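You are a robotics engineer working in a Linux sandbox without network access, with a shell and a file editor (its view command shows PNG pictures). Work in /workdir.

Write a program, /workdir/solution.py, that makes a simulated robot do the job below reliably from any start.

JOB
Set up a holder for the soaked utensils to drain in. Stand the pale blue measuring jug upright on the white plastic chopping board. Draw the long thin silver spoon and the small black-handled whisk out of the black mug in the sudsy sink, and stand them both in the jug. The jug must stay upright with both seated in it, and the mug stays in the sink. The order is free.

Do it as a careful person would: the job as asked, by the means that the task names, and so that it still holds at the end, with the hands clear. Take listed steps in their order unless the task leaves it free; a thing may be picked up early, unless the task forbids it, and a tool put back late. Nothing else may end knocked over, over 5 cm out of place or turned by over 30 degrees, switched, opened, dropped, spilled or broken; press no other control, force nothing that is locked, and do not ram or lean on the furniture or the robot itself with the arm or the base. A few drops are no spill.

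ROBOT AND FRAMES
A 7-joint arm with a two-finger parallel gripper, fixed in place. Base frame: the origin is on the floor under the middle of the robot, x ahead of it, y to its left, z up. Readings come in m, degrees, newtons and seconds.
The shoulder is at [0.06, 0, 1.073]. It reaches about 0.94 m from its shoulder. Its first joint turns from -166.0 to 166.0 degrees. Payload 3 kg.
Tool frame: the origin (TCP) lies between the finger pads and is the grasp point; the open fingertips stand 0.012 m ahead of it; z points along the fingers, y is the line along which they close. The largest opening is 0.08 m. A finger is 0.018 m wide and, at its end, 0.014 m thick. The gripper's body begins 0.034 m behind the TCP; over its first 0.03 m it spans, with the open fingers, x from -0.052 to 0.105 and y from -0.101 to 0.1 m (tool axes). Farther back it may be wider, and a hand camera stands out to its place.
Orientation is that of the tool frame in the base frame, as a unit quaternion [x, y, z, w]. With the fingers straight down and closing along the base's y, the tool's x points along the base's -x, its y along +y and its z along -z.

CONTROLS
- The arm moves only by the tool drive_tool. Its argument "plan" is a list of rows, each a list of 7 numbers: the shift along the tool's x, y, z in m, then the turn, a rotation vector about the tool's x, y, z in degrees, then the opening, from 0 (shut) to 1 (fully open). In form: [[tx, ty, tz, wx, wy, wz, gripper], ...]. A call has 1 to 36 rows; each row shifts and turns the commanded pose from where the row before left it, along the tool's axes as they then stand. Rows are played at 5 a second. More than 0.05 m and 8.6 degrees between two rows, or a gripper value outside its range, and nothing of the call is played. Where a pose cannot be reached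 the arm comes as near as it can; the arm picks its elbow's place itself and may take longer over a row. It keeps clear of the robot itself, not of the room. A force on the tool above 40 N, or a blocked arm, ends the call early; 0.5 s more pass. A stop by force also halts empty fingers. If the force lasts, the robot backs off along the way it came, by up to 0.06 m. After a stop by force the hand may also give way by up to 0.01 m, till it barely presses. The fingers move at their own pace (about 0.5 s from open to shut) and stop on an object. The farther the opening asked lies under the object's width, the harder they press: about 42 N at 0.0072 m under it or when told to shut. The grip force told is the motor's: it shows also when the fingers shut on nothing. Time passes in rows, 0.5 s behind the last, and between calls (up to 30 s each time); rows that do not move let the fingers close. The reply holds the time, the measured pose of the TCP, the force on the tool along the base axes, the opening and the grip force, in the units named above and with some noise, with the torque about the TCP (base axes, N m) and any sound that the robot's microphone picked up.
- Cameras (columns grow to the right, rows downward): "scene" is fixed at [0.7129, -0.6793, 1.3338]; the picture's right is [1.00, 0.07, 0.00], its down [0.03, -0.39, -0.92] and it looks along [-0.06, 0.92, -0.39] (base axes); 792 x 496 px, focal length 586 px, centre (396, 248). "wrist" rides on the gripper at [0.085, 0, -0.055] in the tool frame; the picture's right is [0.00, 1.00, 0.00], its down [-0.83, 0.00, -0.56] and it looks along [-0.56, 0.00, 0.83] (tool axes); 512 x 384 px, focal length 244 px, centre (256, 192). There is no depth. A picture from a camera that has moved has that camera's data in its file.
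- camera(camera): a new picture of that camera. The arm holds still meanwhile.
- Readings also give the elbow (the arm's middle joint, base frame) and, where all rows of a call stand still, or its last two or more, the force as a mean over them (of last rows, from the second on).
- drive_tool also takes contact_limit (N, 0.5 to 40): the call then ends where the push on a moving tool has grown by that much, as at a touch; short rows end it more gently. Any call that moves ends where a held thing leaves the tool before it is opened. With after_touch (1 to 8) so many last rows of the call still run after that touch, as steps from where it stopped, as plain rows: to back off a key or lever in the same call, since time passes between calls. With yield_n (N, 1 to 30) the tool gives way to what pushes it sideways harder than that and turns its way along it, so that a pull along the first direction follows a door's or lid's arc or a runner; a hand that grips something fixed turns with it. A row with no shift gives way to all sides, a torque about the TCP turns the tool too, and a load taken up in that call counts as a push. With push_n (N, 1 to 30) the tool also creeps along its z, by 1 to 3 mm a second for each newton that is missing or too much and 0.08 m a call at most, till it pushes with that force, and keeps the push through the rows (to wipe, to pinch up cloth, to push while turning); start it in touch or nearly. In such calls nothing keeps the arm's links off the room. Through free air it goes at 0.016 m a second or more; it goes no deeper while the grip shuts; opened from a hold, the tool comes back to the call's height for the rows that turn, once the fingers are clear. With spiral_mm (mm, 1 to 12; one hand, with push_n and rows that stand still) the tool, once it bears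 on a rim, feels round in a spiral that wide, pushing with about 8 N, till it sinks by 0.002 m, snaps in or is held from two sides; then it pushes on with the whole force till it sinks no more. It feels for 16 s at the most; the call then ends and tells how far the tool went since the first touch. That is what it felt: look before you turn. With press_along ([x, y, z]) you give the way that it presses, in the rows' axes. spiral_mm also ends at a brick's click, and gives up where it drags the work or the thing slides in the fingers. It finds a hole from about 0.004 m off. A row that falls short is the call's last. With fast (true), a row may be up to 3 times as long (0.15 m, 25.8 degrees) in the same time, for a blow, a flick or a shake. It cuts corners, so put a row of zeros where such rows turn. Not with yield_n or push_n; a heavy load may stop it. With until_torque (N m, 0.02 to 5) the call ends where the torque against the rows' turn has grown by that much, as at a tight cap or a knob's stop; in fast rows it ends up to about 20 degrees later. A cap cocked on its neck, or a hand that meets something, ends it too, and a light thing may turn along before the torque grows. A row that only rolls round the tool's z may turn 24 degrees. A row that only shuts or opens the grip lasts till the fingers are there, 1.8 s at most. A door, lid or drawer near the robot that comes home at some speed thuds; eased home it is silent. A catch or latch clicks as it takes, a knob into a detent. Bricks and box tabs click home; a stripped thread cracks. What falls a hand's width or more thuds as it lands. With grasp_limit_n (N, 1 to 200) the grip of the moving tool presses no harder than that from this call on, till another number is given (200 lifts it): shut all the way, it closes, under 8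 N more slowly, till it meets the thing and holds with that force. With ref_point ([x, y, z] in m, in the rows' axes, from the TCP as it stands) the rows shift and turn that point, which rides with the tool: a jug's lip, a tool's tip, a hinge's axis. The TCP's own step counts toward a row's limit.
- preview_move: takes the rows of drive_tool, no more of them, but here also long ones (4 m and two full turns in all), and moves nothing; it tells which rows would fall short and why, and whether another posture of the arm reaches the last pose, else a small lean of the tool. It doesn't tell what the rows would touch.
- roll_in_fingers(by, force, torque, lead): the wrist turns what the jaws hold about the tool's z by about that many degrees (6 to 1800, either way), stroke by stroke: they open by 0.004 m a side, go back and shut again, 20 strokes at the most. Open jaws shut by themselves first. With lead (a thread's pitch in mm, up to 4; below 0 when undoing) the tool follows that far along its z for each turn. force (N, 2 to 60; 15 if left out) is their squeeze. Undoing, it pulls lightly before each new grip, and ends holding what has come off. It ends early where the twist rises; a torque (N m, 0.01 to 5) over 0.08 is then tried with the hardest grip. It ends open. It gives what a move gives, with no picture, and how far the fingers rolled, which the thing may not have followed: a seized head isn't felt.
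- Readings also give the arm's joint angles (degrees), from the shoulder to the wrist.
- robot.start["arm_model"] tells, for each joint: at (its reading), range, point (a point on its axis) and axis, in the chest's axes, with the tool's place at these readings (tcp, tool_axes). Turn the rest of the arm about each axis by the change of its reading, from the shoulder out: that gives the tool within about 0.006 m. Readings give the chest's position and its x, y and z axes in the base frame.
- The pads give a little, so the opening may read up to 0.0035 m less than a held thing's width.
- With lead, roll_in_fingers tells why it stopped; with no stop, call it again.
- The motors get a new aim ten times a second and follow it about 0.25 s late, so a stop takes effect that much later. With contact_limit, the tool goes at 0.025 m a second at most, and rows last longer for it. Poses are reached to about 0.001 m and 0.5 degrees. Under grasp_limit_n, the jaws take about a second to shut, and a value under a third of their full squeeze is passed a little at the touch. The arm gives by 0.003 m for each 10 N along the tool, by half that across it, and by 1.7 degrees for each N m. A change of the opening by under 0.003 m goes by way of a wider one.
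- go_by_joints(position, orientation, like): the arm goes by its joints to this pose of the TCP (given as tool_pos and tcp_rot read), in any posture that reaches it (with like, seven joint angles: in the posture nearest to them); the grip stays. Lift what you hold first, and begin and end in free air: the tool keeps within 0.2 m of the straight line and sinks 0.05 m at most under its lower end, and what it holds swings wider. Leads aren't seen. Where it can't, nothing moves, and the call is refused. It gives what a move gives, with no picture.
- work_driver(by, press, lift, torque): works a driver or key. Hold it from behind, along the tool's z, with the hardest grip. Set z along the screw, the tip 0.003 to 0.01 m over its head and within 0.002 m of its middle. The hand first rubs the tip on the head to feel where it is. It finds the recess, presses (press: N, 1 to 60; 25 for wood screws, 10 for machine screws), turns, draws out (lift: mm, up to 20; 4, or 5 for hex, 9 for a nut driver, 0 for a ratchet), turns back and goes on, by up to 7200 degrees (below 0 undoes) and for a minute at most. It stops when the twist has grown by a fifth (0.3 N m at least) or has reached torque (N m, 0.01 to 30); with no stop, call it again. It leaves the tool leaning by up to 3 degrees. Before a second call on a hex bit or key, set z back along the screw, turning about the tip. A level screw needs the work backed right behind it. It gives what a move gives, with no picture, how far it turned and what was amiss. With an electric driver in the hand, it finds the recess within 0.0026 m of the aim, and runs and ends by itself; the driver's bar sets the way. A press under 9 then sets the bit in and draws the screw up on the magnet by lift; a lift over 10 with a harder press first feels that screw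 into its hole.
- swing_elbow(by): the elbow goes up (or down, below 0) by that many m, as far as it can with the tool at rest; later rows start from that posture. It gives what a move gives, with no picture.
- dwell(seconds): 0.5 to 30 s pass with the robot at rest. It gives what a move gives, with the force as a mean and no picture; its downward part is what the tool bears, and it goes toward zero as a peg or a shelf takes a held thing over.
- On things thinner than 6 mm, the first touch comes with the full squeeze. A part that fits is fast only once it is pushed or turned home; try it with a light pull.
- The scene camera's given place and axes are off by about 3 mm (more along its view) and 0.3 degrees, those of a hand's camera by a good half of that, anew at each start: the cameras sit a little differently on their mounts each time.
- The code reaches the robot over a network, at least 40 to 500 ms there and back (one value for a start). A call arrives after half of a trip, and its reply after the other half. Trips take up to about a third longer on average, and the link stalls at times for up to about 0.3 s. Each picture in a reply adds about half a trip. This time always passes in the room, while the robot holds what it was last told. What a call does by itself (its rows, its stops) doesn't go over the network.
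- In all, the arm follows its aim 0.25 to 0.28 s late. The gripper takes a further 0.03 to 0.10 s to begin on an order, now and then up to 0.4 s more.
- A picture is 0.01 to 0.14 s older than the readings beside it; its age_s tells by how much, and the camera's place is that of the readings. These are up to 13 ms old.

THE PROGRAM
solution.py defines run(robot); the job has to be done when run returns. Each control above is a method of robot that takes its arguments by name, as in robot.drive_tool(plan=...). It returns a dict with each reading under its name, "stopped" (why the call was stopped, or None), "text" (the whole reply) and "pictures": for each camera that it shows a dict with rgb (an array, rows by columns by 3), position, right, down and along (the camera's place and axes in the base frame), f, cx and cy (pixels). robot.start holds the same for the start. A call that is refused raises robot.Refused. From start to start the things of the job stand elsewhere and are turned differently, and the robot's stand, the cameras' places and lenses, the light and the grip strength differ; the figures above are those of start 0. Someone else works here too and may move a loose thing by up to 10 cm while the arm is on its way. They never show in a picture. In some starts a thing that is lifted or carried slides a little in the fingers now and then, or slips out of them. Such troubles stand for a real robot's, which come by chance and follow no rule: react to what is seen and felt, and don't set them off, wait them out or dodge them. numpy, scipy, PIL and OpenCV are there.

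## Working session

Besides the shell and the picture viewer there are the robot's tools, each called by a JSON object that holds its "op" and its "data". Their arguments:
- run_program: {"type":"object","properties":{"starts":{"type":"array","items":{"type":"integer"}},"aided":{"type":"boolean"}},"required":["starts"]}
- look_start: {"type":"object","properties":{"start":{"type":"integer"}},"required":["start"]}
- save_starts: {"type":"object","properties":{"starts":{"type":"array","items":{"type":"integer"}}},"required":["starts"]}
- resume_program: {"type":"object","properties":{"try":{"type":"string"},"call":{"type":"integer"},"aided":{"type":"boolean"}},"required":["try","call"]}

Start 0 reads:
time_s: 0.0
tool_pos: [0.2878, 0.4073, 1.1839]
tcp_rot: [0.0, 1.0, 0.0, 0.0]
ft_force: [-0.5, -0.2, -0.2]
wrist_torque: [-0.06, 0.03, 0.01]
opening: 0.08
finger_force: 0.0
joint angles: [58.0, -17.1, 2.4, 120.4, 0.7, 76.6, 60.1]
elbow: [0.0489, -0.0108, 1.3979]
chest position: [-0.0001, 0.0003, 1.073]
chest axes: [[1.0, 0.0, 0.0], [0.0, 1.0, 0.0], [0.0, 0.0, 1.0]]
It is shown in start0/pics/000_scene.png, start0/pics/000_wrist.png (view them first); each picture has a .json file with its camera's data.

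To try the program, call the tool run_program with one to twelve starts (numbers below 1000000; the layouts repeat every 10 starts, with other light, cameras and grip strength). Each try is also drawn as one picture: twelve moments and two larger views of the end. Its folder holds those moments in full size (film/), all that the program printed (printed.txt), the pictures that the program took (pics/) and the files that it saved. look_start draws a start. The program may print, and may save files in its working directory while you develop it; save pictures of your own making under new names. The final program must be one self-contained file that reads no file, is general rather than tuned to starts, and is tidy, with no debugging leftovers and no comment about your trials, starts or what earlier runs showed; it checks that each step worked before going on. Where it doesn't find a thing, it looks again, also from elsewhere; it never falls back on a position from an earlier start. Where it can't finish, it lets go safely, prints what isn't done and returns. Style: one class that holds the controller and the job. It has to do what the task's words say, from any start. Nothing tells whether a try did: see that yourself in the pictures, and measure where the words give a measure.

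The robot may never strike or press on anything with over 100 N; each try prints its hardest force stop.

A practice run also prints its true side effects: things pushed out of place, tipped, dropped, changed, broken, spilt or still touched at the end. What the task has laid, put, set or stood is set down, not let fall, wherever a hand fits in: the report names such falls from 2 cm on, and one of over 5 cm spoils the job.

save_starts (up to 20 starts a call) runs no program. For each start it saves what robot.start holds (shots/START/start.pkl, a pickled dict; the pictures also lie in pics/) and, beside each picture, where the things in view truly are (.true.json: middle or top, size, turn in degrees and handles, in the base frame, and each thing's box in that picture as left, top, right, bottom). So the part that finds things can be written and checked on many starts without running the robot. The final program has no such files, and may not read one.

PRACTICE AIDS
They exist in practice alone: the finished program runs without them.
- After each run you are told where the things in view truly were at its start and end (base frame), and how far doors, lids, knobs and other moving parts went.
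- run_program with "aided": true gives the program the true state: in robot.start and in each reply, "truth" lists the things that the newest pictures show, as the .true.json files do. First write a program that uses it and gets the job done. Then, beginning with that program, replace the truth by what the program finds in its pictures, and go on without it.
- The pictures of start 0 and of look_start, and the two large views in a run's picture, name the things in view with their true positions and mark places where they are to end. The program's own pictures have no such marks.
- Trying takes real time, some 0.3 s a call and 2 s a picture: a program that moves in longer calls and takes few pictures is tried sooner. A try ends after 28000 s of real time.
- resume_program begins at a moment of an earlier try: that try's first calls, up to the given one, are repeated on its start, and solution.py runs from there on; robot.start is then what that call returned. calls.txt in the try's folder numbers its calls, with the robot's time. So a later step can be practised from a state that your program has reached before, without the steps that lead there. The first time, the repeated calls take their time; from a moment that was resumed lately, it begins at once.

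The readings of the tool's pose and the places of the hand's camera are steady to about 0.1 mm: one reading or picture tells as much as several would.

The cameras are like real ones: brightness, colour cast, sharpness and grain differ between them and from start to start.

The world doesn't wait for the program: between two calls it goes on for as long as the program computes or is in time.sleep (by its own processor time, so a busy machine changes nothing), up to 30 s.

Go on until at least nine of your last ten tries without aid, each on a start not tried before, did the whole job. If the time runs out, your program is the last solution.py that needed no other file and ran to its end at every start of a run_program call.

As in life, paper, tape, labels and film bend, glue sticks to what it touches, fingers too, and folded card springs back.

```bash
cd /workdir; ls -laR . | head -50; cat start0/pics/*.json; nproc; python3 -V; pip list 2>/dev/null
```

```text
.:
total 16
drwxr-xr-x  4 agent agent 4096 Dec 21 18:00 .
drwxr-xr-x 22 root  root  4096 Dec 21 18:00 ..
drwxr-xr-x  2 agent agent 4096 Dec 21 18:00 pics
drwxr-xr-x  3 agent agent 4096 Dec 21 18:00 start0

./pics:
total 8
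drwxr-xr-x 2 agent agent 4096 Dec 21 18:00 .
drwxr-xr-x 4 agent agent 4096 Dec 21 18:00 ..

./start0:
total 12
drwxr-xr-x 3 agent agent 4096 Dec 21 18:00 .
drwxr-xr-x 4 agent agent 4096 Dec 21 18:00 ..
drwxr-xr-x 2 agent agent 4096 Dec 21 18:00 pics

./start0/pics:
total 816
drwxr-xr-x 2 agent agent   4096 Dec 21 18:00 .
drwxr-xr-x 3 agent agent   4096 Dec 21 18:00 ..
-rw-r--r-- 1 agent agent    198 Jan  1  1970 000_scene.json
-rw-r--r-- 1 agent agent 551667 Jan  1  1970 000_scene.png
-rw-r--r-- 1 agent agent    194 Jan  1  1970 000_wrist.json
-rw-r--r-- 1 agent agent 262357 Jan  1  1970 000_wrist.png
{"position": [0.7129, -0.6793, 1.3338], "right": [0.9977, 0.0681, 0.0], "down": [0.0267, -0.3908, -0.9201], "along": [-0.0626, 0.9179, -0.3918], "f": 586.5, "cx": 396.0, "cy": 248.0, "age_s": 0.067}{"position": [0.2034, 0.4086, 1.24], "right": [-0.0007, 1.0, -0.0002], "down": [0.8269, 0.0007, 0.5622], "along": [0.5622, 0.0002, -0.8269], "f": 244.3, "cx": 256.0, "cy": 192.0, "age_s": 0.038}2
Python 3.13.15
```

View /workdir/start0/pics/000_scene.png

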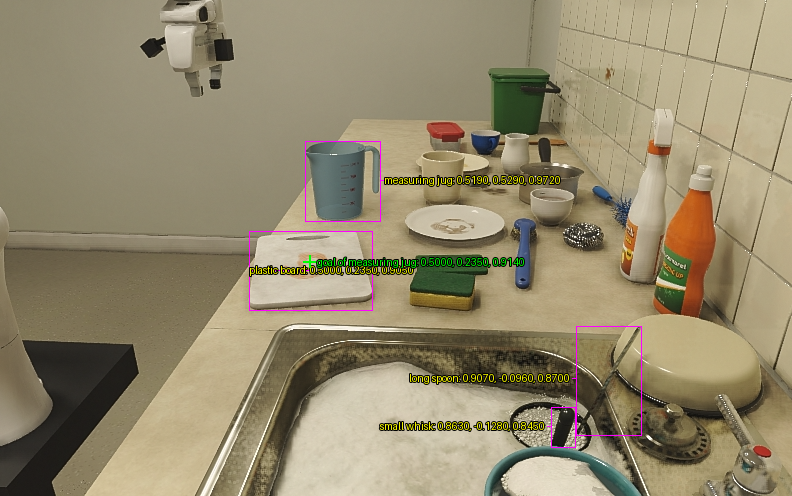

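View /workdir/start0/pics/000_wrist.png

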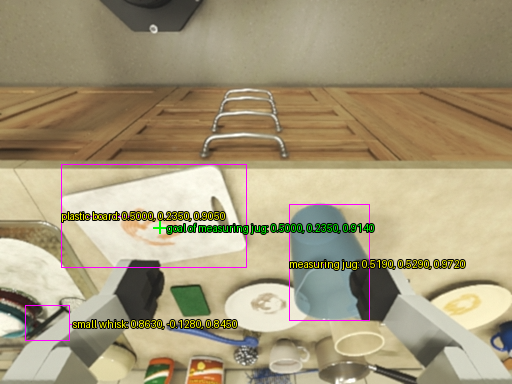

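{"op": "save_starts", "data": {"starts": [0,1,2,3,4,5,6,7,8,9,10,11,12,13,14,15,16,17,18,19]}}

```text
shots/0: start.pkl, pics/000_scene.true.json, pics/000_wrist.true.json
shots/1: start.pkl, pics/000_scene.true.json, pics/000_wrist.true.json
shots/2: start.pkl, pics/000_scene.true.json, pics/000_wrist.true.json
shots/3: start.pkl, pics/000_scene.true.json, pics/000_wrist.true.json
shots/4: start.pkl, pics/000_scene.true.json, pics/000_wrist.true.json
shots/5: start.pkl, pics/000_scene.true.json, pics/000_wrist.true.json
shots/6: start.pkl, pics/000_scene.true.json, pics/000_wrist.true.json
shots/7: start.pkl, pics/000_scene.true.json, pics/000_wrist.true.json
shots/8: start.pkl, pics/000_scene.true.json, pics/000_wrist.true.json
shots/9: start.pkl, pics/000_scene.true.json, pics/000_wrist.true.json
shots/10: start.pkl, pics/000_scene.true.json, pics/000_wrist.true.json
shots/11: start.pkl, pics/000_scene.true.json, pics/000_wrist.true.json
shots/12: start.pkl, pics/000_scene.true.json, pics/000_wrist.true.json
shots/13: start.pkl, pics/000_scene.true.json, pics/000_wrist.true.json
shots/14: start.pkl, pics/000_scene.true.json, pics/000_wrist.true.json
shots/15: start.pkl, pics/000_scene.true.json, pics/000_wrist.true.json
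shots/16: start.pkl, pics/000_scene.true.json, pics/000_wrist.true.json
shots/17: start.pkl, pics/000_scene.true.json, pics/000_wrist.true.json
shots/18: start.pkl, pics/000_scene.true.json, pics/000_wrist.true.json
shots/19: start.pkl, pics/000_scene.true.json, pics/000_wrist.true.json
```

```bash
cd /workdir; ls -R shots/0; cat shots/0/pics/*.true.json; python3 -c "
import pickle,pprint
d=pickle.load(open('shots/0/start.pkl','rb'))
for k,v in d.items():
    if k=='pictures':
        for c,p in v.items(): print(c,{a:(b.shape if a=='rgb' else b) for a,b in p.items()})
    else: print(k,v)
"; python3 -c "
import numpy,scipy,cv2,PIL; print(numpy.__version__,scipy.__version__,cv2.__version__,PIL.__version__)
import matplotlib"; free -g
```

```text
shots/0:
pics
start.pkl

shots/0/pics:
000_scene.json
000_scene.png
000_scene.true.json
000_wrist.json
000_wrist.png
000_wrist.true.json
{"time_s": 0.0, "things": [{"name": "measuring jug", "centre": [0.519, 0.529, 0.972], "size": [0.173, 0.12, 0.145], "yaw": 37.0, "tilt": 0, "foot_top_z": [0.9, 1.045], "handles": [[0.583, 0.577, 0.98]], "box": [305, 141, 380, 221]}, {"name": "plastic board", "centre": [0.5, 0.235, 0.905], "size": [0.28, 0.19, 0.011], "yaw": 103.0, "tilt": 0, "foot_top_z": [0.9, 0.911], "box": [249, 231, 372, 310]}, {"name": "long spoon", "centre": [0.907, -0.096, 0.87], "size": [0.255, 0.027, 0.012], "yaw": -158.0, "tilt": 78, "foot_top_z": [0.746, 0.994], "box": [576, 326, 641, 435]}, {"name": "small whisk", "centre": [0.863, -0.128, 0.845], "size": [0.206, 0.023, 0.023], "yaw": 84.0, "tilt": 66, "foot_top_z": [0.746, 0.944], "box": [551, 407, 575, 447]}]}{"time_s": 0.0, "things": [{"name": "measuring jug", "centre": [0.519, 0.529, 0.972], "size": [0.173, 0.12, 0.145], "yaw": 37.0, "tilt": 0, "foot_top_z": [0.9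, 1.045], "handles": [[0.583, 0.577, 0.98]], "box": [289, 204, 369, 320]}, {"name": "plastic board", "centre": [0.5, 0.235, 0.905], "size": [0.28, 0.19, 0.011], "yaw": 103.0, "tilt": 0, "foot_top_z": [0.9, 0.911], "box": [61, 164, 246, 267]}, {"name": "long spoon", "centre": [0.907, -0.096, 0.87], "size": [0.255, 0.027, 0.012], "yaw": -158.0, "tilt": 78, "foot_top_z": [0.746, 0.994]}, {"name": "small whisk", "centre": [0.863, -0.128, 0.845], "size": [0.206, 0.023, 0.023], "yaw": 84.0, "tilt": 66, "foot_top_z": [0.746, 0.944], "box": [25, 305, 69, 340]}]}stopped None
text time_s: 0.0
tool_pos: [0.2878, 0.4073, 1.1839]
tcp_rot: [0.0, 1.0, 0.0, 0.0]
ft_force: [-0.5, -0.2, -0.2]
wrist_torque: [-0.06, 0.03, 0.01]
opening: 0.08
finger_force: 0.0
joint angles: [58.0, -17.1, 2.4, 120.4, 0.7, 76.6, 60.1]
elbow: [0.0489, -0.0108, 1.3979]
chest position: [-0.0001, 0.0003, 1.073]
chest axes: [[1.0, 0.0, 0.0], [0.0, 1.0, 0.0], [0.0, 0.0, 1.0]]
time_s 0.0
tool_pos [0.2878, 0.4073, 1.1839]
tcp_rot [0.0, 1.0, 0.0, 0.0]
ft_force [-0.5, -0.2, -0.2]
wrist_torque [-0.06, 0.03, 0.01]
opening 0.08
finger_force 0.0
joint angles [58.0, -17.1, 2.4, 120.4, 0.7, 76.6, 60.1]
elbow [0.0489, -0.0108, 1.3979]
chest position [-0.0001, 0.0003, 1.073]
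chest axes [[1.0, 0.0, 0.0], [0.0, 1.0, 0.0], [0.0, 0.0, 1.0]]
scene {'position': array([ 0.7129, -0.6793,  1.3338]), 'right': array([0.9977, 0.0681, 0.    ]), 'down': array([ 0.0267, -0.3908, -0.9201]), 'along': array([-0.0626,  0.9179, -0.3918]), 'f': 586.5, 'cx': 396.0, 'cy': 248.0, 'age_s': 0.067, 'rgb': (496, 792, 3)}
wrist {'position': array([0.2034, 0.4086, 1.24  ]), 'right': array([-7.e-04,  1.e+00, -2.e-04]), 'down': array([8.269e-01, 7.000e-04, 5.622e-01]), 'along': array([ 5.622e-01,  2.000e-04, -8.269e-01]), 'f': 244.3, 'cx': 256.0, 'cy': 192.0, 'age_s': 0.038, 'rgb': (384, 512, 3)}
arm_model {'at': [57.99, -17.08, 2.43, 120.42, 0.74, 76.64, 60.14], 'range': [[-164.0, 164.0], [-99.0, 99.0], [-164.0, 164.0], [6.0, 174.0], [-164.0, 164.0], [-33.0, 179.0], [-209.0, 119.0]], 'point': [[0.06, 0.0, 0.0], [0.06, 0.0, 0.0], [0.0108, -0.0787, 0.3021], [0.0496, -0.0101, 0.3263], [0.2441, 0.331, 0.3178], [0.2441, 0.331, 0.3178], [0.2879, 0.4074, 0.2109]], 'axis': [[0.0, 0.0, 1.0], [-0.848, 0.53, 0.0], [-0.1557, -0.2491, 0.9559], [-0.8687, 0.4952, -0.0125], [0.4843, 0.8439, -0.231], [-0.8673, 0.4978, 0.0001], [0.0, 0.0001, -1.0]], 'slides': [False, False, False, False, False, False, False], 'tcp': [0.2879, 0.4074, 0.1109], 'tool_axes': [[-1.0, 0.0, 0.0], [0.0, 1.0, 0.0001], [0.0, 0.0001, -1.0]]}
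2.3.5 1.16.1 4.12.0 12.3.0
               total        used        free      shared  buff/cache   available
Mem:               3           0           3           0           0           3
Swap:              0           0           0Traceback (most recent call last):
  File "<string>", line 3, in <module>
    import matplotlib
ModuleNotFoundError: No module named 'matplotlib'
```

```bash
cd /workdir; mkdir -p dev; cat > dev/mont.py <<'E'
import sys,cv2,numpy as np
def mont(files,out,cols,scale=1):
    ims=[cv2.imread(f) for f in files]
    h=max(i.shape[0] for i in ims); w=max(i.shape[1] for i in ims)
    rows=(len(ims)+cols-1)//cols
    M=np.zeros((rows*h,cols*w,3),np.uint8)
    for k,i in enumerate(ims):
        M[k//cols*h:k//cols*h+i.shape[0],k%cols*w:k%cols*w+i.shape[1]]=i
        cv2.putText(M,files[k][-28:],(k%cols*w+3,k//cols*h+14),0,0.45,(0,255,255),1)
    if scale!=1: M=cv2.resize(M,None,fx=scale,fy=scale,interpolation=cv2.INTER_AREA if scale<1 else cv2.INTER_CUBIC)
    cv2.imwrite(out,M)
if __name__=='__main__':
    mont(sys.argv[4:],sys.argv[1],int(sys.argv[2]),float(sys.argv[3]))
E
python3 dev/mont.py dev/m1.png 2 1 shots/{1,2,3,4,5,6}/pics/000_scene.png
python3 dev/mont.py dev/m2.png 2 1 shots/{7,8,9,10,11,12}/pics/000_scene.png
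python3 - <<'E'
import json,pickle
for s in range(20):
    d=pickle.load(open(f'shots/{s}/start.pkl','rb'))
    print(s,d['tool_pos'],d['tcp_rot'],d['chest position'],d['pictures']['scene']['position'],d['pictures']['scene']['along'],d['pictures']['scene']['f'],d['pictures']['wrist']['f'])
    for t in json.load(open(f'shots/{s}/pics/000_scene.true.json'))['things']:
        print('    ',t['name'],t['centre'],t['size'],t['yaw'],t['tilt'],t['foot_top_z'],t.get('handles'))
E
```

```text
0 [0.2878, 0.4073, 1.1839] [0.0, 1.0, 0.0, 0.0] [-0.0001, 0.0003, 1.073] [ 0.7129 -0.6793  1.3338] [-0.0626  0.9179 -0.3918] 586.5 244.3
     measuring jug [0.519, 0.529, 0.972] [0.173, 0.12, 0.145] 37.0 0 [0.9, 1.045] [[0.583, 0.577, 0.98]]
     plastic board [0.5, 0.235, 0.905] [0.28, 0.19, 0.011] 103.0 0 [0.9, 0.911] None
     long spoon [0.907, -0.096, 0.87] [0.255, 0.027, 0.012] -158.0 78 [0.746, 0.994] None
     small whisk [0.863, -0.128, 0.845] [0.206, 0.023, 0.023] 84.0 66 [0.746, 0.944] None
1 [0.4172, 0.2481, 1.2255] [0.0, 1.0, 0.0, 0.0] [0.0, -0.0001, 1.073] [ 0.2491 -0.6167  1.4462] [ 0.3593  0.8215 -0.4428] 633.8 244.3
     measuring jug [0.411, 0.747, 0.972] [0.173, 0.12, 0.145] 121.0 0 [0.9, 1.045] [[0.369, 0.816, 0.98]]
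     plastic board [0.416, 0.314, 0.905] [0.28, 0.19, 0.011] 88.0 0 [0.9, 0.911] None
     long spoon [0.857, -0.096, 0.87] [0.255, 0.027, 0.012] -158.0 78 [0.746, 0.994] None
     small whisk [0.813, -0.129, 0.845] [0.206, 0.023, 0.023] 84.0 66 [0.746, 0.944] NoneTraceback (most recent call last):
  File "<stdin>", line 6, in <module>
KeyError: 'size'
```

View /workdir/dev/m1.png

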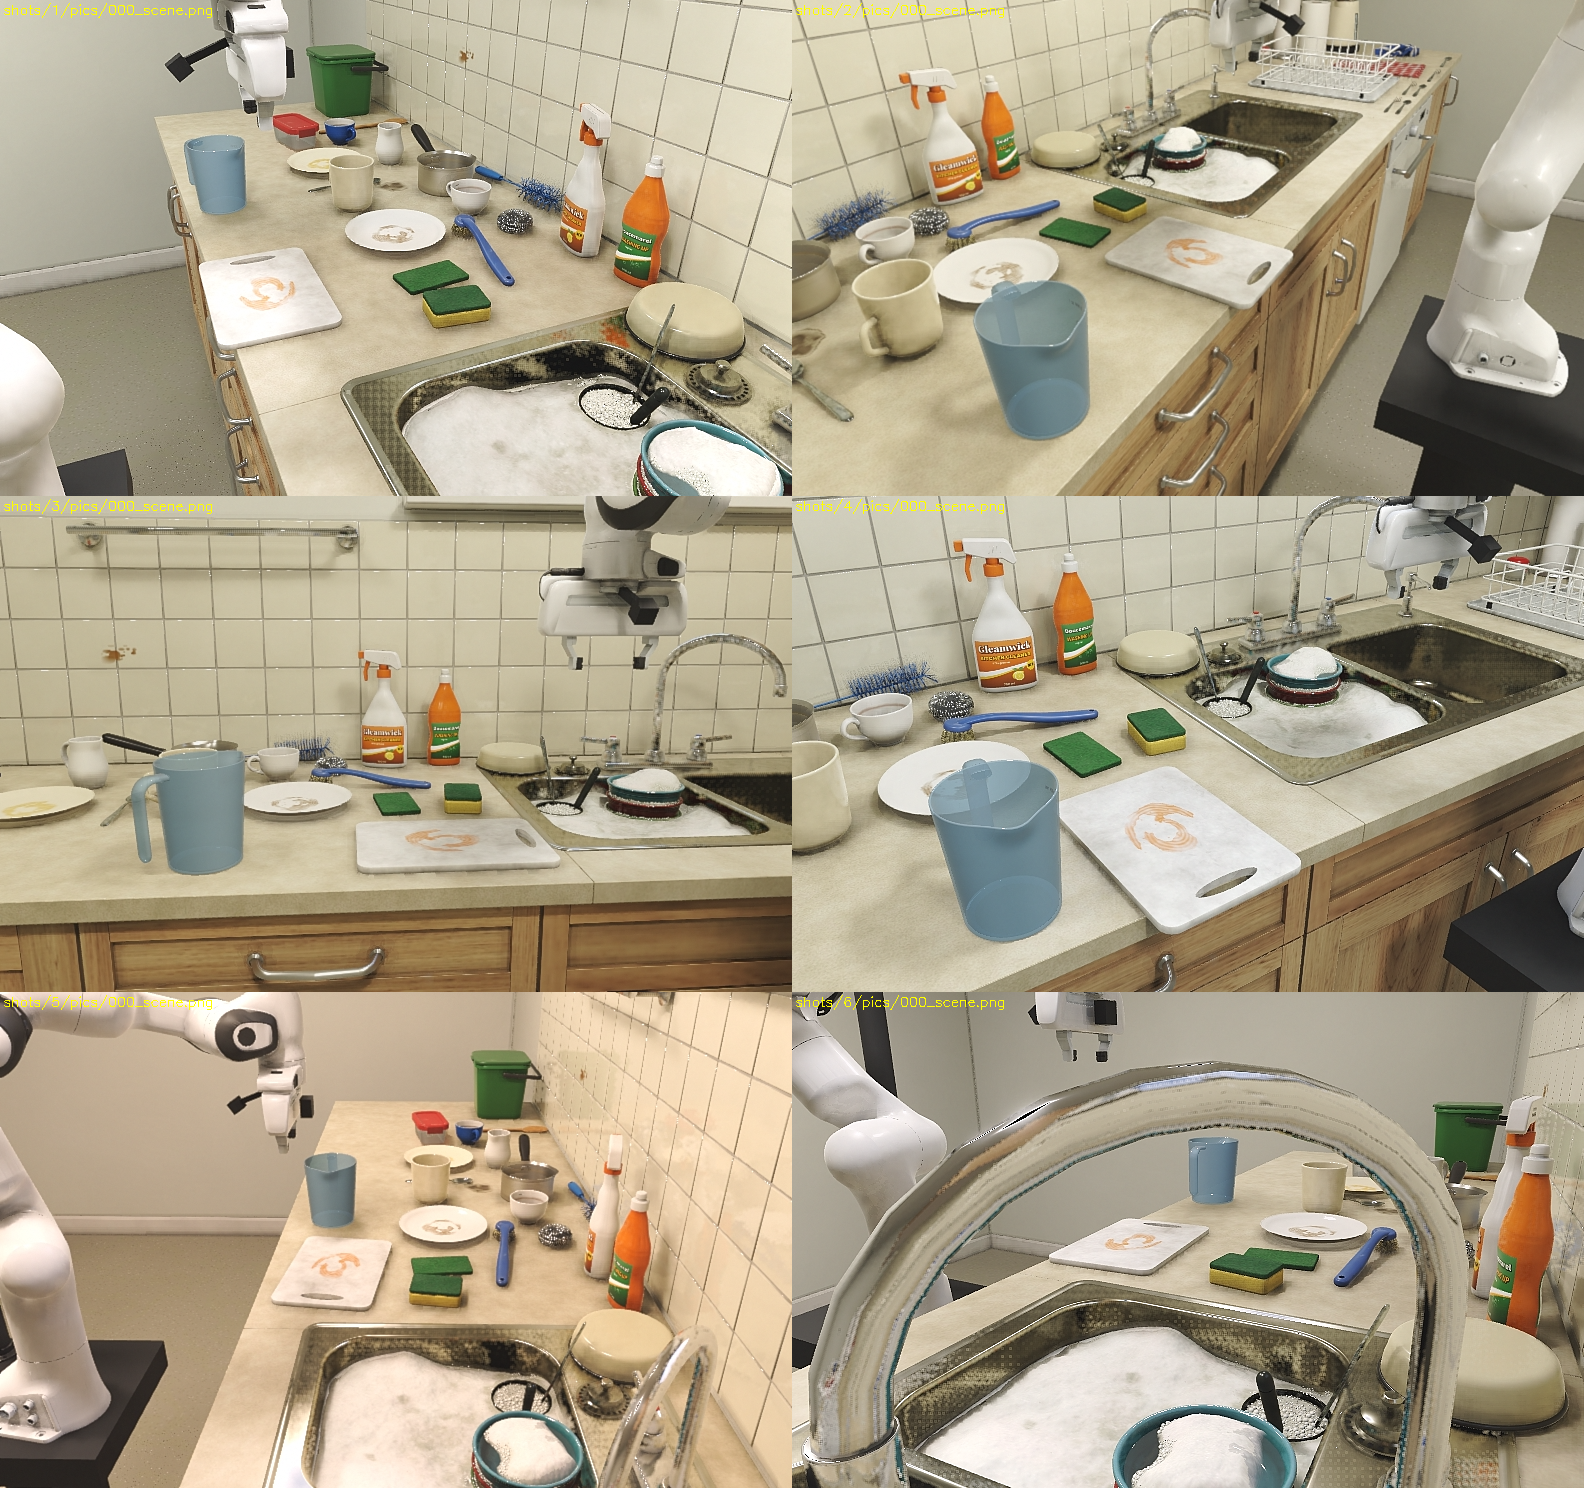

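View /workdir/dev/m2.png

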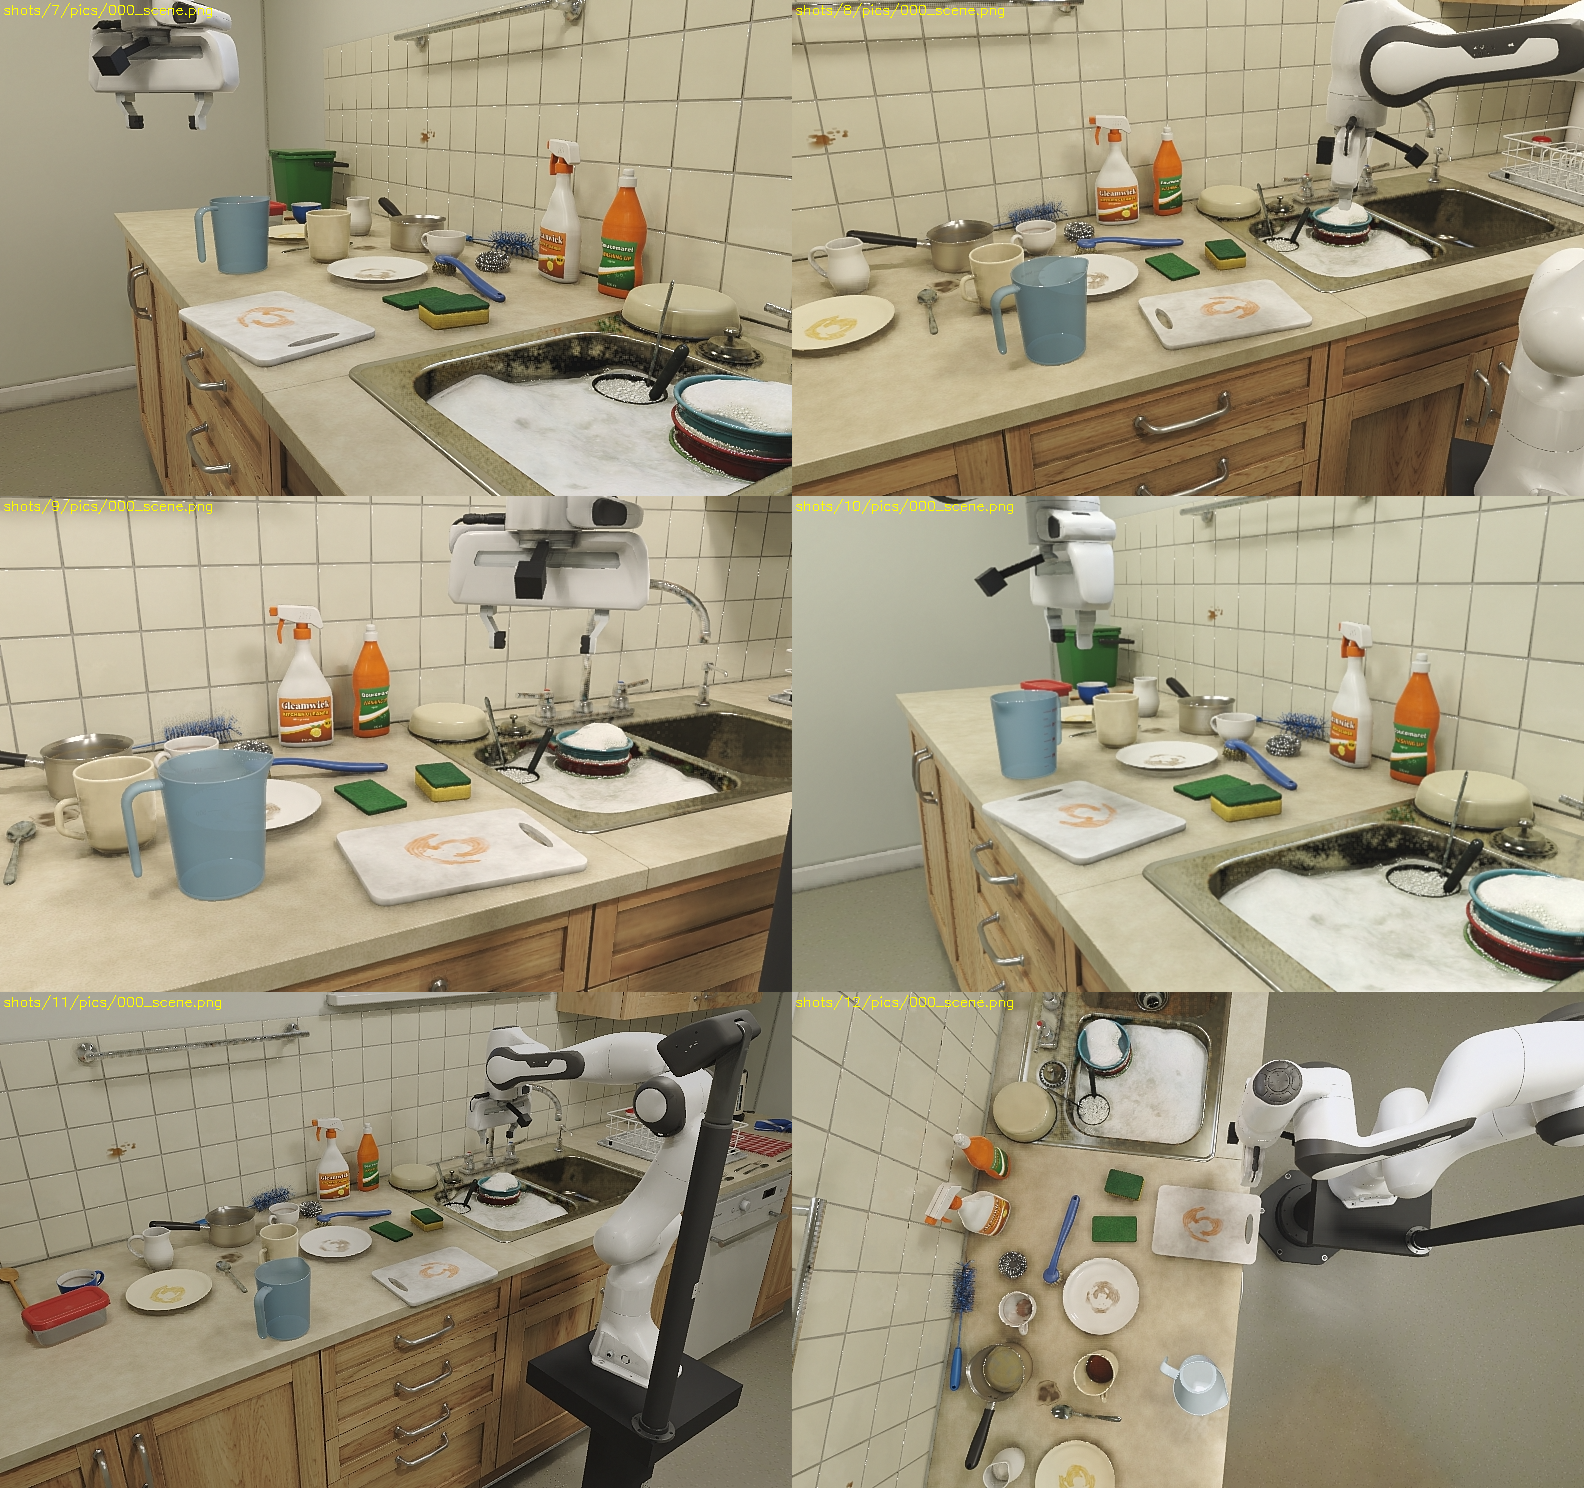

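```bash
cd /workdir; python3 - <<'E'
import json,pickle
for s in range(20):
    d=pickle.load(open(f'shots/{s}/start.pkl','rb'))
    print(s,d['tool_pos'],d['tcp_rot'],d['chest position'][2],d['pictures']['scene']['position'],d['pictures']['scene']['f'],d['pictures']['wrist']['f'],d['pictures']['scene']['rgb'].shape)
    for t in json.load(open(f'shots/{s}/pics/000_scene.true.json'))['things']:
        if s<10 or 'size' not in t: print('    ',*[v for k,v in t.items() if k not in('box','size')])
E
python3 dev/mont.py dev/m1.png 4 0.8 shots/{0,1,2,3,4,5,6,7,8,9,10,11}/pics/000_wrist.png
```

```text
0 [0.2878, 0.4073, 1.1839] [0.0, 1.0, 0.0, 0.0] 1.073 [ 0.7129 -0.6793  1.3338] 586.5 244.3 (496, 792, 3)
     measuring jug [0.519, 0.529, 0.972] 37.0 0 [0.9, 1.045] [[0.583, 0.577, 0.98]]
     plastic board [0.5, 0.235, 0.905] 103.0 0 [0.9, 0.911]
     long spoon [0.907, -0.096, 0.87] -158.0 78 [0.746, 0.994]
     small whisk [0.863, -0.128, 0.845] 84.0 66 [0.746, 0.944]
1 [0.4172, 0.2481, 1.2255] [0.0, 1.0, 0.0, 0.0] 1.073 [ 0.2491 -0.6167  1.4462] 633.8 244.3 (496, 792, 3)
     measuring jug [0.411, 0.747, 0.972] 121.0 0 [0.9, 1.045] [[0.369, 0.816, 0.98]]
     plastic board [0.416, 0.314, 0.905] 88.0 0 [0.9, 0.911]
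     long spoon [0.857, -0.096, 0.87] -158.0 78 [0.746, 0.994]
     small whisk [0.813, -0.129, 0.845] 84.0 66 [0.746, 0.944]
     sponge [0.68, 0.135, 0.916] [[0.729, 0.158, 0.903], [0.64, 0.171, 0.903], [0.631, 0.111, 0.903], [0.72, 0.099, 0.917]] 0.932
     scouring pad [0.695, 0.255, 0.905] [[0.756, 0.228, 0.906], [0.749, 0.294, 0.905], [0.634, 0.282, 0.906], [0.641, 0.216, 0.906]] 0.909
2 [0.5469, -0.0227, 1.1896] [0.0, 1.0, 0.0, 0.0] 1.073 [0.0727 0.9572 1.4162] 572.5 244.3 (496, 792, 3)
     measuring jug [0.495, 0.605, 0.972] -21.0 0 [0.9, 1.045] [[0.57, 0.576, 0.98]]
     plastic board [0.499, 0.216, 0.905] 180.0 0 [0.9, 0.911]
     long spoon [0.907, -0.096, 0.87] -158.0 78 [0.746, 0.994]
     small whisk [0.863, -0.129, 0.845] 84.0 66 [0.746, 0.944]
     sponge [0.73, 0.135, 0.916] [[0.779, 0.158, 0.903], [0.69, 0.171, 0.903], [0.681, 0.111, 0.903], [0.77, 0.099, 0.917]] 0.932
     scouring pad [0.745, 0.255, 0.905] [[0.806, 0.228, 0.906], [0.799, 0.294, 0.905], [0.684, 0.282, 0.906], [0.691, 0.216, 0.906]] 0.909
3 [0.4125, 0.2231, 1.1754] [0.0, 1.0, 0.0, 0.0] 1.073 [-0.4164  0.5897  1.2243] 604.3 244.3 (496, 792, 3)
     measuring jug [0.392, 0.8, 0.972] 142.0 0 [0.9, 1.045] [[0.328, 0.849, 0.98]]
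     plastic board [0.43, 0.44, 0.905] -90.0 0 [0.9, 0.911]
     long spoon [0.807, 0.154, 0.87] -158.0 78 [0.746, 0.994]
     small whisk [0.763, 0.121, 0.845] 84.0 66 [0.746, 0.944]
     sponge [0.63, 0.385, 0.916] [[0.679, 0.408, 0.903], [0.59, 0.421, 0.903], [0.582, 0.361, 0.903], [0.67, 0.349, 0.917]] 0.932
4 [0.3994, 0.0955, 1.1361] [0.0, 1.0, 0.0, 0.0] 1.073 [-0.2291  0.8854  1.3777] 662.1 244.3 (496, 792, 3)
     measuring jug [0.341, 0.752, 0.972] -2.0 0 [0.9, 1.045] [[0.421, 0.749, 0.98]]
     plastic board [0.343, 0.552, 0.905] -177.0 0 [0.9, 0.911]
     long spoon [0.757, 0.204, 0.87] -158.0 78 [0.746, 0.994]
     small whisk [0.713, 0.171, 0.845] 84.0 66 [0.746, 0.944]
     bowl [0.691, 0.035, 0.882] -90.0 0 [0.856, 0.908]
     bowl [0.691, 0.035, 0.854] -90.0 0 [0.828, 0.88]
     bowl [0.691, 0.035, 0.826] -90.0 0 [0.8, 0.852]
     sponge [0.58, 0.435, 0.916] [[0.629, 0.458, 0.903], [0.54, 0.471, 0.903], [0.532, 0.411, 0.903], [0.62, 0.399, 0.917]] 0.932
5 [0.4424, 0.2937, 1.16] [0.0, 1.0, 0.0, 0.0] 1.0729 [ 0.6791 -0.9741  1.5602] 681.4 244.3 (496, 792, 3)
     measuring jug [0.497, 0.506, 0.972] 94.0 0 [0.9, 1.045] [[0.492, 0.587, 0.98]]
     plastic board [0.532, 0.231, 0.905] -97.0 0 [0.9, 0.911]
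     long spoon [0.907, -0.096, 0.87] -158.0 78 [0.746, 0.994]
     small whisk [0.863, -0.129, 0.845] 84.0 66 [0.746, 0.944]
     scouring pad [0.745, 0.255, 0.905] [[0.806, 0.228, 0.906], [0.799, 0.294, 0.905], [0.684, 0.282, 0.906], [0.691, 0.216, 0.906]] 0.909
     sponge [0.73, 0.135, 0.916] [[0.779, 0.158, 0.903], [0.69, 0.171, 0.903], [0.681, 0.111, 0.903], [0.77, 0.099, 0.917]] 0.932
     side plate [0.755, 0.435, 0.91] -90.0 0 [0.9, 0.92]
     top kitchen drawer [0.622, 0.385, 0.777] [[0.375, 0.385, 0.795]] slides [-1.0, 0.0, 0.0] 0.0 [0.0, 0.475]
6 [0.357, 0.1666, 1.2303] [0.0, 1.0, 0.0, 0.0] 1.0731 [ 0.9545 -0.6789  1.2063] 578.1 244.3 (496, 792, 3)
     measuring jug [0.408, 0.574, 0.972] -94.0 0 [0.9, 1.045] [[0.402, 0.494, 0.98]]
     plastic board [0.435, 0.178, 0.905] 93.0 0 [0.9, 0.911]
     long spoon [0.857, -0.146, 0.87] -158.0 78 [0.746, 0.994]
     small whisk [0.813, -0.178, 0.845] 84.0 66 [0.746, 0.944]
7 [0.3781, -0.1057, 1.205] [0.0, 1.0, 0.0, 0.0] 1.0729 [-0.3409 -0.6173  1.2052] 624.4 244.3 (496, 792, 3)
     measuring jug [0.782, 0.035, 0.972] 154.0 0 [0.9, 1.045] [[0.709, 0.07, 0.98]]
     plastic board [0.476, -0.199, 0.905] -124.0 0 [0.9, 0.911]
     long spoon [0.538, -0.745, 0.87] 157.0 78 [0.746, 0.994]
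     small whisk [0.484, -0.736, 0.845] 39.0 66 [0.746, 0.944]
8 [0.3711, -0.1113, 1.1673] [0.0, 1.0, -0.001, 0.0] 1.0729 [0.2762 0.9247 1.485 ] 681.4 244.3 (496, 792, 3)
     measuring jug [0.816, 0.079, 0.972] 61.0 0 [0.9, 1.045] [[0.856, 0.149, 0.98]]
     plastic board [0.581, -0.146, 0.905] 38.0 0 [0.9, 0.911]
     long spoon [0.609, -0.674, 0.87] 157.0 78 [0.746, 0.994]
     small whisk [0.555, -0.666, 0.845] 39.0 66 [0.746, 0.944]
9 [0.1215, 0.3933, 1.1899] [0.0, 1.0, 0.0, -0.001] 1.0729 [-0.6024  0.2877  1.2928] 681.4 244.3 (496, 792, 3)
     measuring jug [-0.002, 0.745, 0.972] 141.0 0 [0.9, 1.045] [[-0.064, 0.796, 0.98]]
     plastic board [0.174, 0.492, 0.905] -50.0 0 [0.9, 0.911]
     long spoon [0.674, 0.538, 0.87] -113.0 78 [0.746, 0.994]
     small whisk [0.666, 0.484, 0.845] 129.0 66 [0.746, 0.944]
     sponge [0.385, 0.576, 0.916] [[0.403, 0.627, 0.903], [0.332, 0.573, 0.903], [0.368, 0.525, 0.903], [0.439, 0.579, 0.917]] 0.932
     scouring pad [0.311, 0.672, 0.905] [[0.373, 0.696, 0.906], [0.322, 0.738, 0.905], [0.249, 0.647, 0.906], [0.3, 0.606, 0.906]] 0.909
10 [0.4695, 0.1599, 1.1782] [0.0, 1.0, 0.0, 0.0] 1.0732 [ 0.1944 -0.6097  1.2418] 630.5 244.3 (496, 792, 3)
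     sponge [0.73, 0.135, 0.916] [[0.779, 0.158, 0.903], [0.69, 0.171, 0.903], [0.681, 0.111, 0.903], [0.77, 0.099, 0.917]] 0.932
     scouring pad [0.745, 0.255, 0.905] [[0.806, 0.228, 0.906], [0.799, 0.294, 0.905], [0.684, 0.282, 0.906], [0.691, 0.216, 0.906]] 0.909
11 [0.504, 0.0389, 1.1993] [0.0, 1.0, 0.0, 0.0] 1.0731 [-0.7778  1.2902  1.7448] 681.4 244.3 (496, 792, 3)
     sponge [0.68, 0.135, 0.916] [[0.729, 0.158, 0.903], [0.64, 0.171, 0.903], [0.631, 0.111, 0.903], [0.72, 0.099, 0.917]] 0.932
     scouring pad [0.695, 0.255, 0.905] [[0.756, 0.228, 0.906], [0.749, 0.294, 0.905], [0.634, 0.282, 0.906], [0.641, 0.216, 0.906]] 0.909
12 [0.4329, 0.0719, 1.1479] [0.0, 1.0, 0.0, 0.0] 1.0731 [0.5344 0.3759 2.0003] 411.6 244.3 (496, 792, 3)
     sponge [0.73, 0.135, 0.916] [[0.779, 0.158, 0.903], [0.69, 0.171, 0.903], [0.681, 0.111, 0.903], [0.77, 0.099, 0.917]] 0.932
     scouring pad [0.745, 0.255, 0.905] [[0.806, 0.228, 0.906], [0.799, 0.294, 0.905], [0.684, 0.282, 0.906], [0.691, 0.216, 0.906]] 0.909
13 [0.5161, -0.0402, 1.2342] [0.0, 1.0, 0.0, 0.0] 1.073 [-0.5658  0.9785  1.5577] 681.4 244.3 (496, 792, 3)
     tap spout [0.84, -0.187, 1.127] [[0.797, -0.238, 1.189]] turns [0.0, 0.0, 1.0] [0.9, -0.115, 0.902] 50.0 [-50.0, 50.0]
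14 [0.3861, 0.25, 1.2387] [0.0, 1.0, 0.0, 0.0] 1.073 [-0.0663  1.0686  1.3707] 557.6 244.3 (496, 792, 3)
     sponge [0.58, 0.435, 0.916] [[0.629, 0.458, 0.903], [0.54, 0.471, 0.903], [0.532, 0.411, 0.903], [0.62, 0.399, 0.917]] 0.932
15 [0.3425, -0.1511, 1.2054] [0.0, 1.0, 0.0, 0.0] 1.073 [-0.0981  0.6802  1.4131] 681.4 244.3 (496, 792, 3)
16 [0.4983, -0.1813, 1.2366] [0.0, 1.0, 0.0, 0.0] 1.0731 [ 0.1102 -0.6728  1.1863] 601.7 244.3 (496, 792, 3)
17 [0.4211, -0.0864, 1.2035] [0.0, 1.0, 0.0, 0.0] 1.0731 [-0.0687 -0.9752  1.3224] 603.8 244.3 (496, 792, 3)
18 [0.2881, -0.4558, 1.2364] [0.0, 1.0, 0.0, 0.0] 1.073 [0.2748 0.8976 1.5502] 681.4 244.3 (496, 792, 3)
19 [0.1506, 0.4746, 1.1976] [0.0, 1.0, 0.0, 0.0] 1.0731 [ 0.5695 -0.3128  1.2074] 650.9 244.3 (496, 792, 3)
     sponge [0.385, 0.576, 0.916] [[0.403, 0.627, 0.903], [0.332, 0.573, 0.903], [0.368, 0.525, 0.903], [0.439, 0.579, 0.917]] 0.932
     scouring pad [0.311, 0.672, 0.905] [[0.373, 0.696, 0.906], [0.322, 0.738, 0.905], [0.249, 0.647, 0.906], [0.3, 0.606, 0.906]] 0.909
```

View /workdir/dev/m1.png

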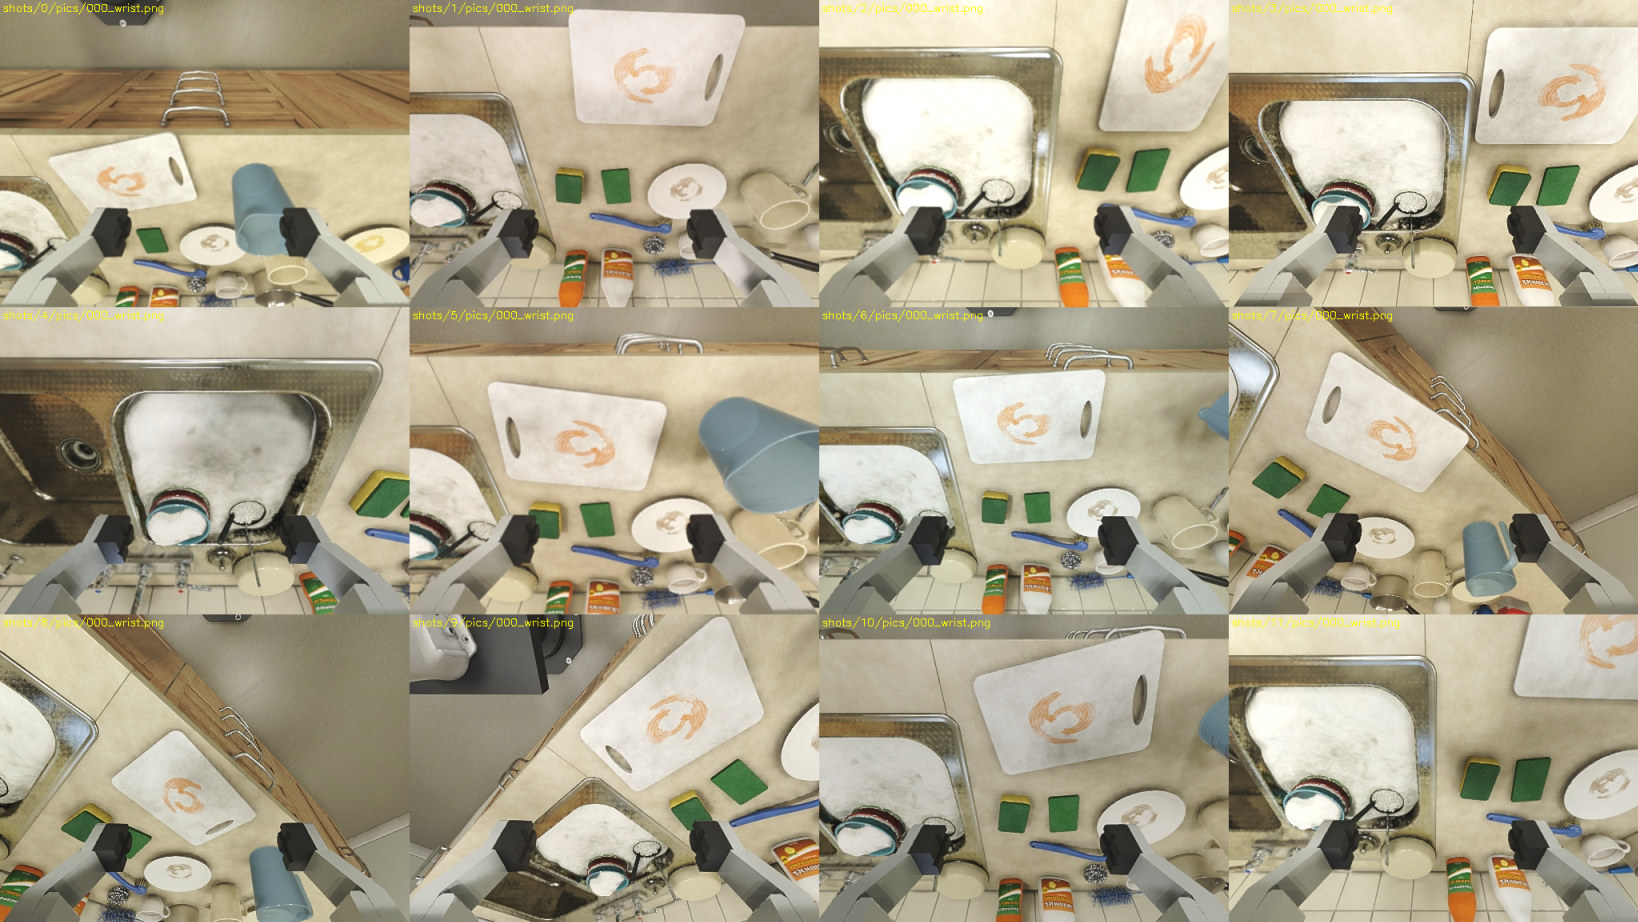

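```bash
cd /workdir; cat > dev/base.py <<'E'
import numpy as np, cv2, pickle, os, sys, time
from scipy.spatial.transform import Rotation as Rot
UP=np.array([0,0,1.])
def unit(v):
    v=np.asarray(v,float); return v/np.linalg.norm(v)
def hand_axes(heading,lean,roll=0.):
    """fingers lean from straight down toward heading; roll 0: camera on the near/low side"""
    R0=np.array([[-1,0,0],[0,1,0],[0,0,-1.]])
    return Rot.from_euler('z',heading,degrees=True).as_matrix()@Rot.from_euler('y',-lean,degrees=True).as_matrix()@R0@Rot.from_euler('z',roll,degrees=True).as_matrix()
CAM_P=np.array([0.085,0,-0.055]); CAM_A=unit([-0.5622,0,0.8269])
class B:
    def __init__(s,robot):
        s.r=robot; s.last=robot.start; s.grip=1.0
    def pose(s):
        return np.array(s.last['tool_pos']),Rot.from_quat(s.last['tcp_rot']).as_matrix()
    def rows(s,p,R,step=0.04,turn=8.):
        p0,R0=s.pose()
        rv=Rot.from_matrix(R0.T@R).as_rotvec()
        n=int(max(1,np.ceil(np.linalg.norm(p-p0)/step),np.ceil(np.degrees(np.linalg.norm(rv))/turn)))
        out=[];Rc=R0
        for i in range(n):
            out.append([*(Rc.T@(p-p0)/n),*np.degrees(rv/n),s.grip]); Rc=Rc@Rot.from_rotvec(rv/n).as_matrix()
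        return [[float(x) for x in r] for r in out]
    def move(s,p,R,step=0.04,turn=8.,**k):
        rows=s.rows(np.array(p,float),R,step,turn)
        for i in range(0,len(rows),36):
            s.last=s.r.drive_tool(plan=rows[i:i+36],**k)
            if s.last['stopped']: break
        q,Q=s.pose()
        print('move',np.round(p,3),'err',np.round(q-p,4),round(np.degrees(Rot.from_matrix(Q.T@R).magnitude()),2),s.last['stopped'],s.last['joint angles'],'t',s.last['time_s'],list(s.last['pictures']),s.last['ft_force'])
    def joints(s,p,R,like=None):
        k={} if like is None else {'like':like}
        s.last=s.r.go_by_joints(position=[float(x) for x in p],orientation=[float(x) for x in Rot.from_matrix(R).as_quat()],**k)
        print(s.last['text'])
    def setgrip(s,g,**k):
        s.grip=g; s.last=s.r.drive_tool(plan=[[0,0,0,0,0,0,g]],**k); print('grip',s.last['opening'],s.last['finger_force'],s.last['stopped'])
    def look(s,c='wrist'):
        s.last=s.r.camera(camera=c); return s.last['pictures'][c]
    def view(s,target,R,dist):
        s.move(np.array(target)-R@(CAM_P+CAM_A*dist),R)
E
cat > dev/ex1.py <<'E'
def run(robot):
    print(os.getcwd(),os.listdir('.'),[a for a in dir(robot) if a[0]!='_'])
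    b=B(robot)
    b.move([0.45,0.3,1.3],hand_axes(0,0)); b.look()
    print(b.last['text'])
    b.move([0.6,-0.1,1.25],hand_axes(-10,0)); b.look()
    b.move([0.75,-0.12,1.1],hand_axes(-10,10)); b.look()
    b.move([0.82,-0.12,1.03],hand_axes(-10,25)); b.look(); b.look('scene')
    b.move([0.82,-0.05,1.03],hand_axes(-30,25)); b.look()
    b.move([0.6,-0.1,1.25],hand_axes(-10,10))
    b.move([0.6,-0.1,1.25],hand_axes(-10,10,-90)); b.look()
    b.move([0.6,-0.1,1.25],hand_axes(-10,45,-175)); b.look()
    b.move([0.78,-0.11,1.05],hand_axes(-10,55,-180)); b.look(); b.look('scene')
    b.move([0.85,-0.1,1.02],hand_axes(-10,55,-180)); b.look(); b.look('scene')
E
cat dev/base.py dev/ex1.py > solution.py
```

```text
(no output)
```

{"op": "run_program", "data": {"starts": [0], "aided": true}}

```text
start 0: the program crashed; ended at 2 s after 2 calls; force stops 0; side effects: none; picture: runs/002_start0/film.png
truly, at the start (base frame, m): measuring jug middle [0.519, 0.529, 0.972], turned 37.0 degrees; plastic board middle [0.5, 0.235, 0.905], turned 103.0 degrees; long spoon middle [0.907, -0.096, 0.87], turned -158.0 degrees; small whisk middle [0.863, -0.128, 0.845], turned 84.0 degrees
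truly, at the end (base frame, m): measuring jug middle [0.519, 0.529, 0.972], turned 37.0 degrees; plastic board middle [0.5, 0.235, 0.905], turned 103.0 degrees; long spoon middle [0.907, -0.096, 0.87], turned -158.0 degrees; small whisk middle [0.863, -0.128, 0.845], turned 84.0 degrees
/workdir/runs/002_start0 ['.link', 'solution.py', 'printed.txt', 'pics'] ['Refused', 'start']
move [0.45 0.3  1.3 ] err [-0.0001 -0.0017  0.0032] 0.11 None [48.3, -10.2, -9.5, 95.6, -1.6, 94.4, 38.8] t 2.0 [] [0.3, -0.5, 0.1]
taken
Traceback (most recent call last):
  File "solution.py", line 46, in run
    b.move([0.6,-0.1,1.25],hand_axes(-10,0)); b.look()
    ~~~~~~^^^^^^^^^^^^^^^^^^^^^^^^^^^^^^^^^^
  File "solution.py", line 25, in move
    rows=s.rows(np.array(p,float),R,step,turn)
  File "solution.py", line 17, in rows
    p0,R0=s.pose()
          ~~~~~~^^
  File "solution.py", line 15, in pose
    return np.array(s.last['tool_pos']),Rot.from_quat(s.last['tcp_rot']).as_matrix()
                    ~~~~~~^^^^^^^^^^^^
KeyError: 'tool_pos'
```

```bash
cd /workdir; sed -i "s/s.last=s.r.camera(camera=c); return s.last\['pictures'\]\[c\]/r=s.r.camera(camera=c); print(list(r)); return r['pictures'][c]/" dev/base.py; sed -i "s/for i in range(0,len(rows),36):/rows+=[[0,0,0,0,0,0,s.grip]]\n        for i in range(0,len(rows),36):/" dev/base.py; cat dev/base.py dev/ex1.py > solution.py
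```

```text
(no output)
```

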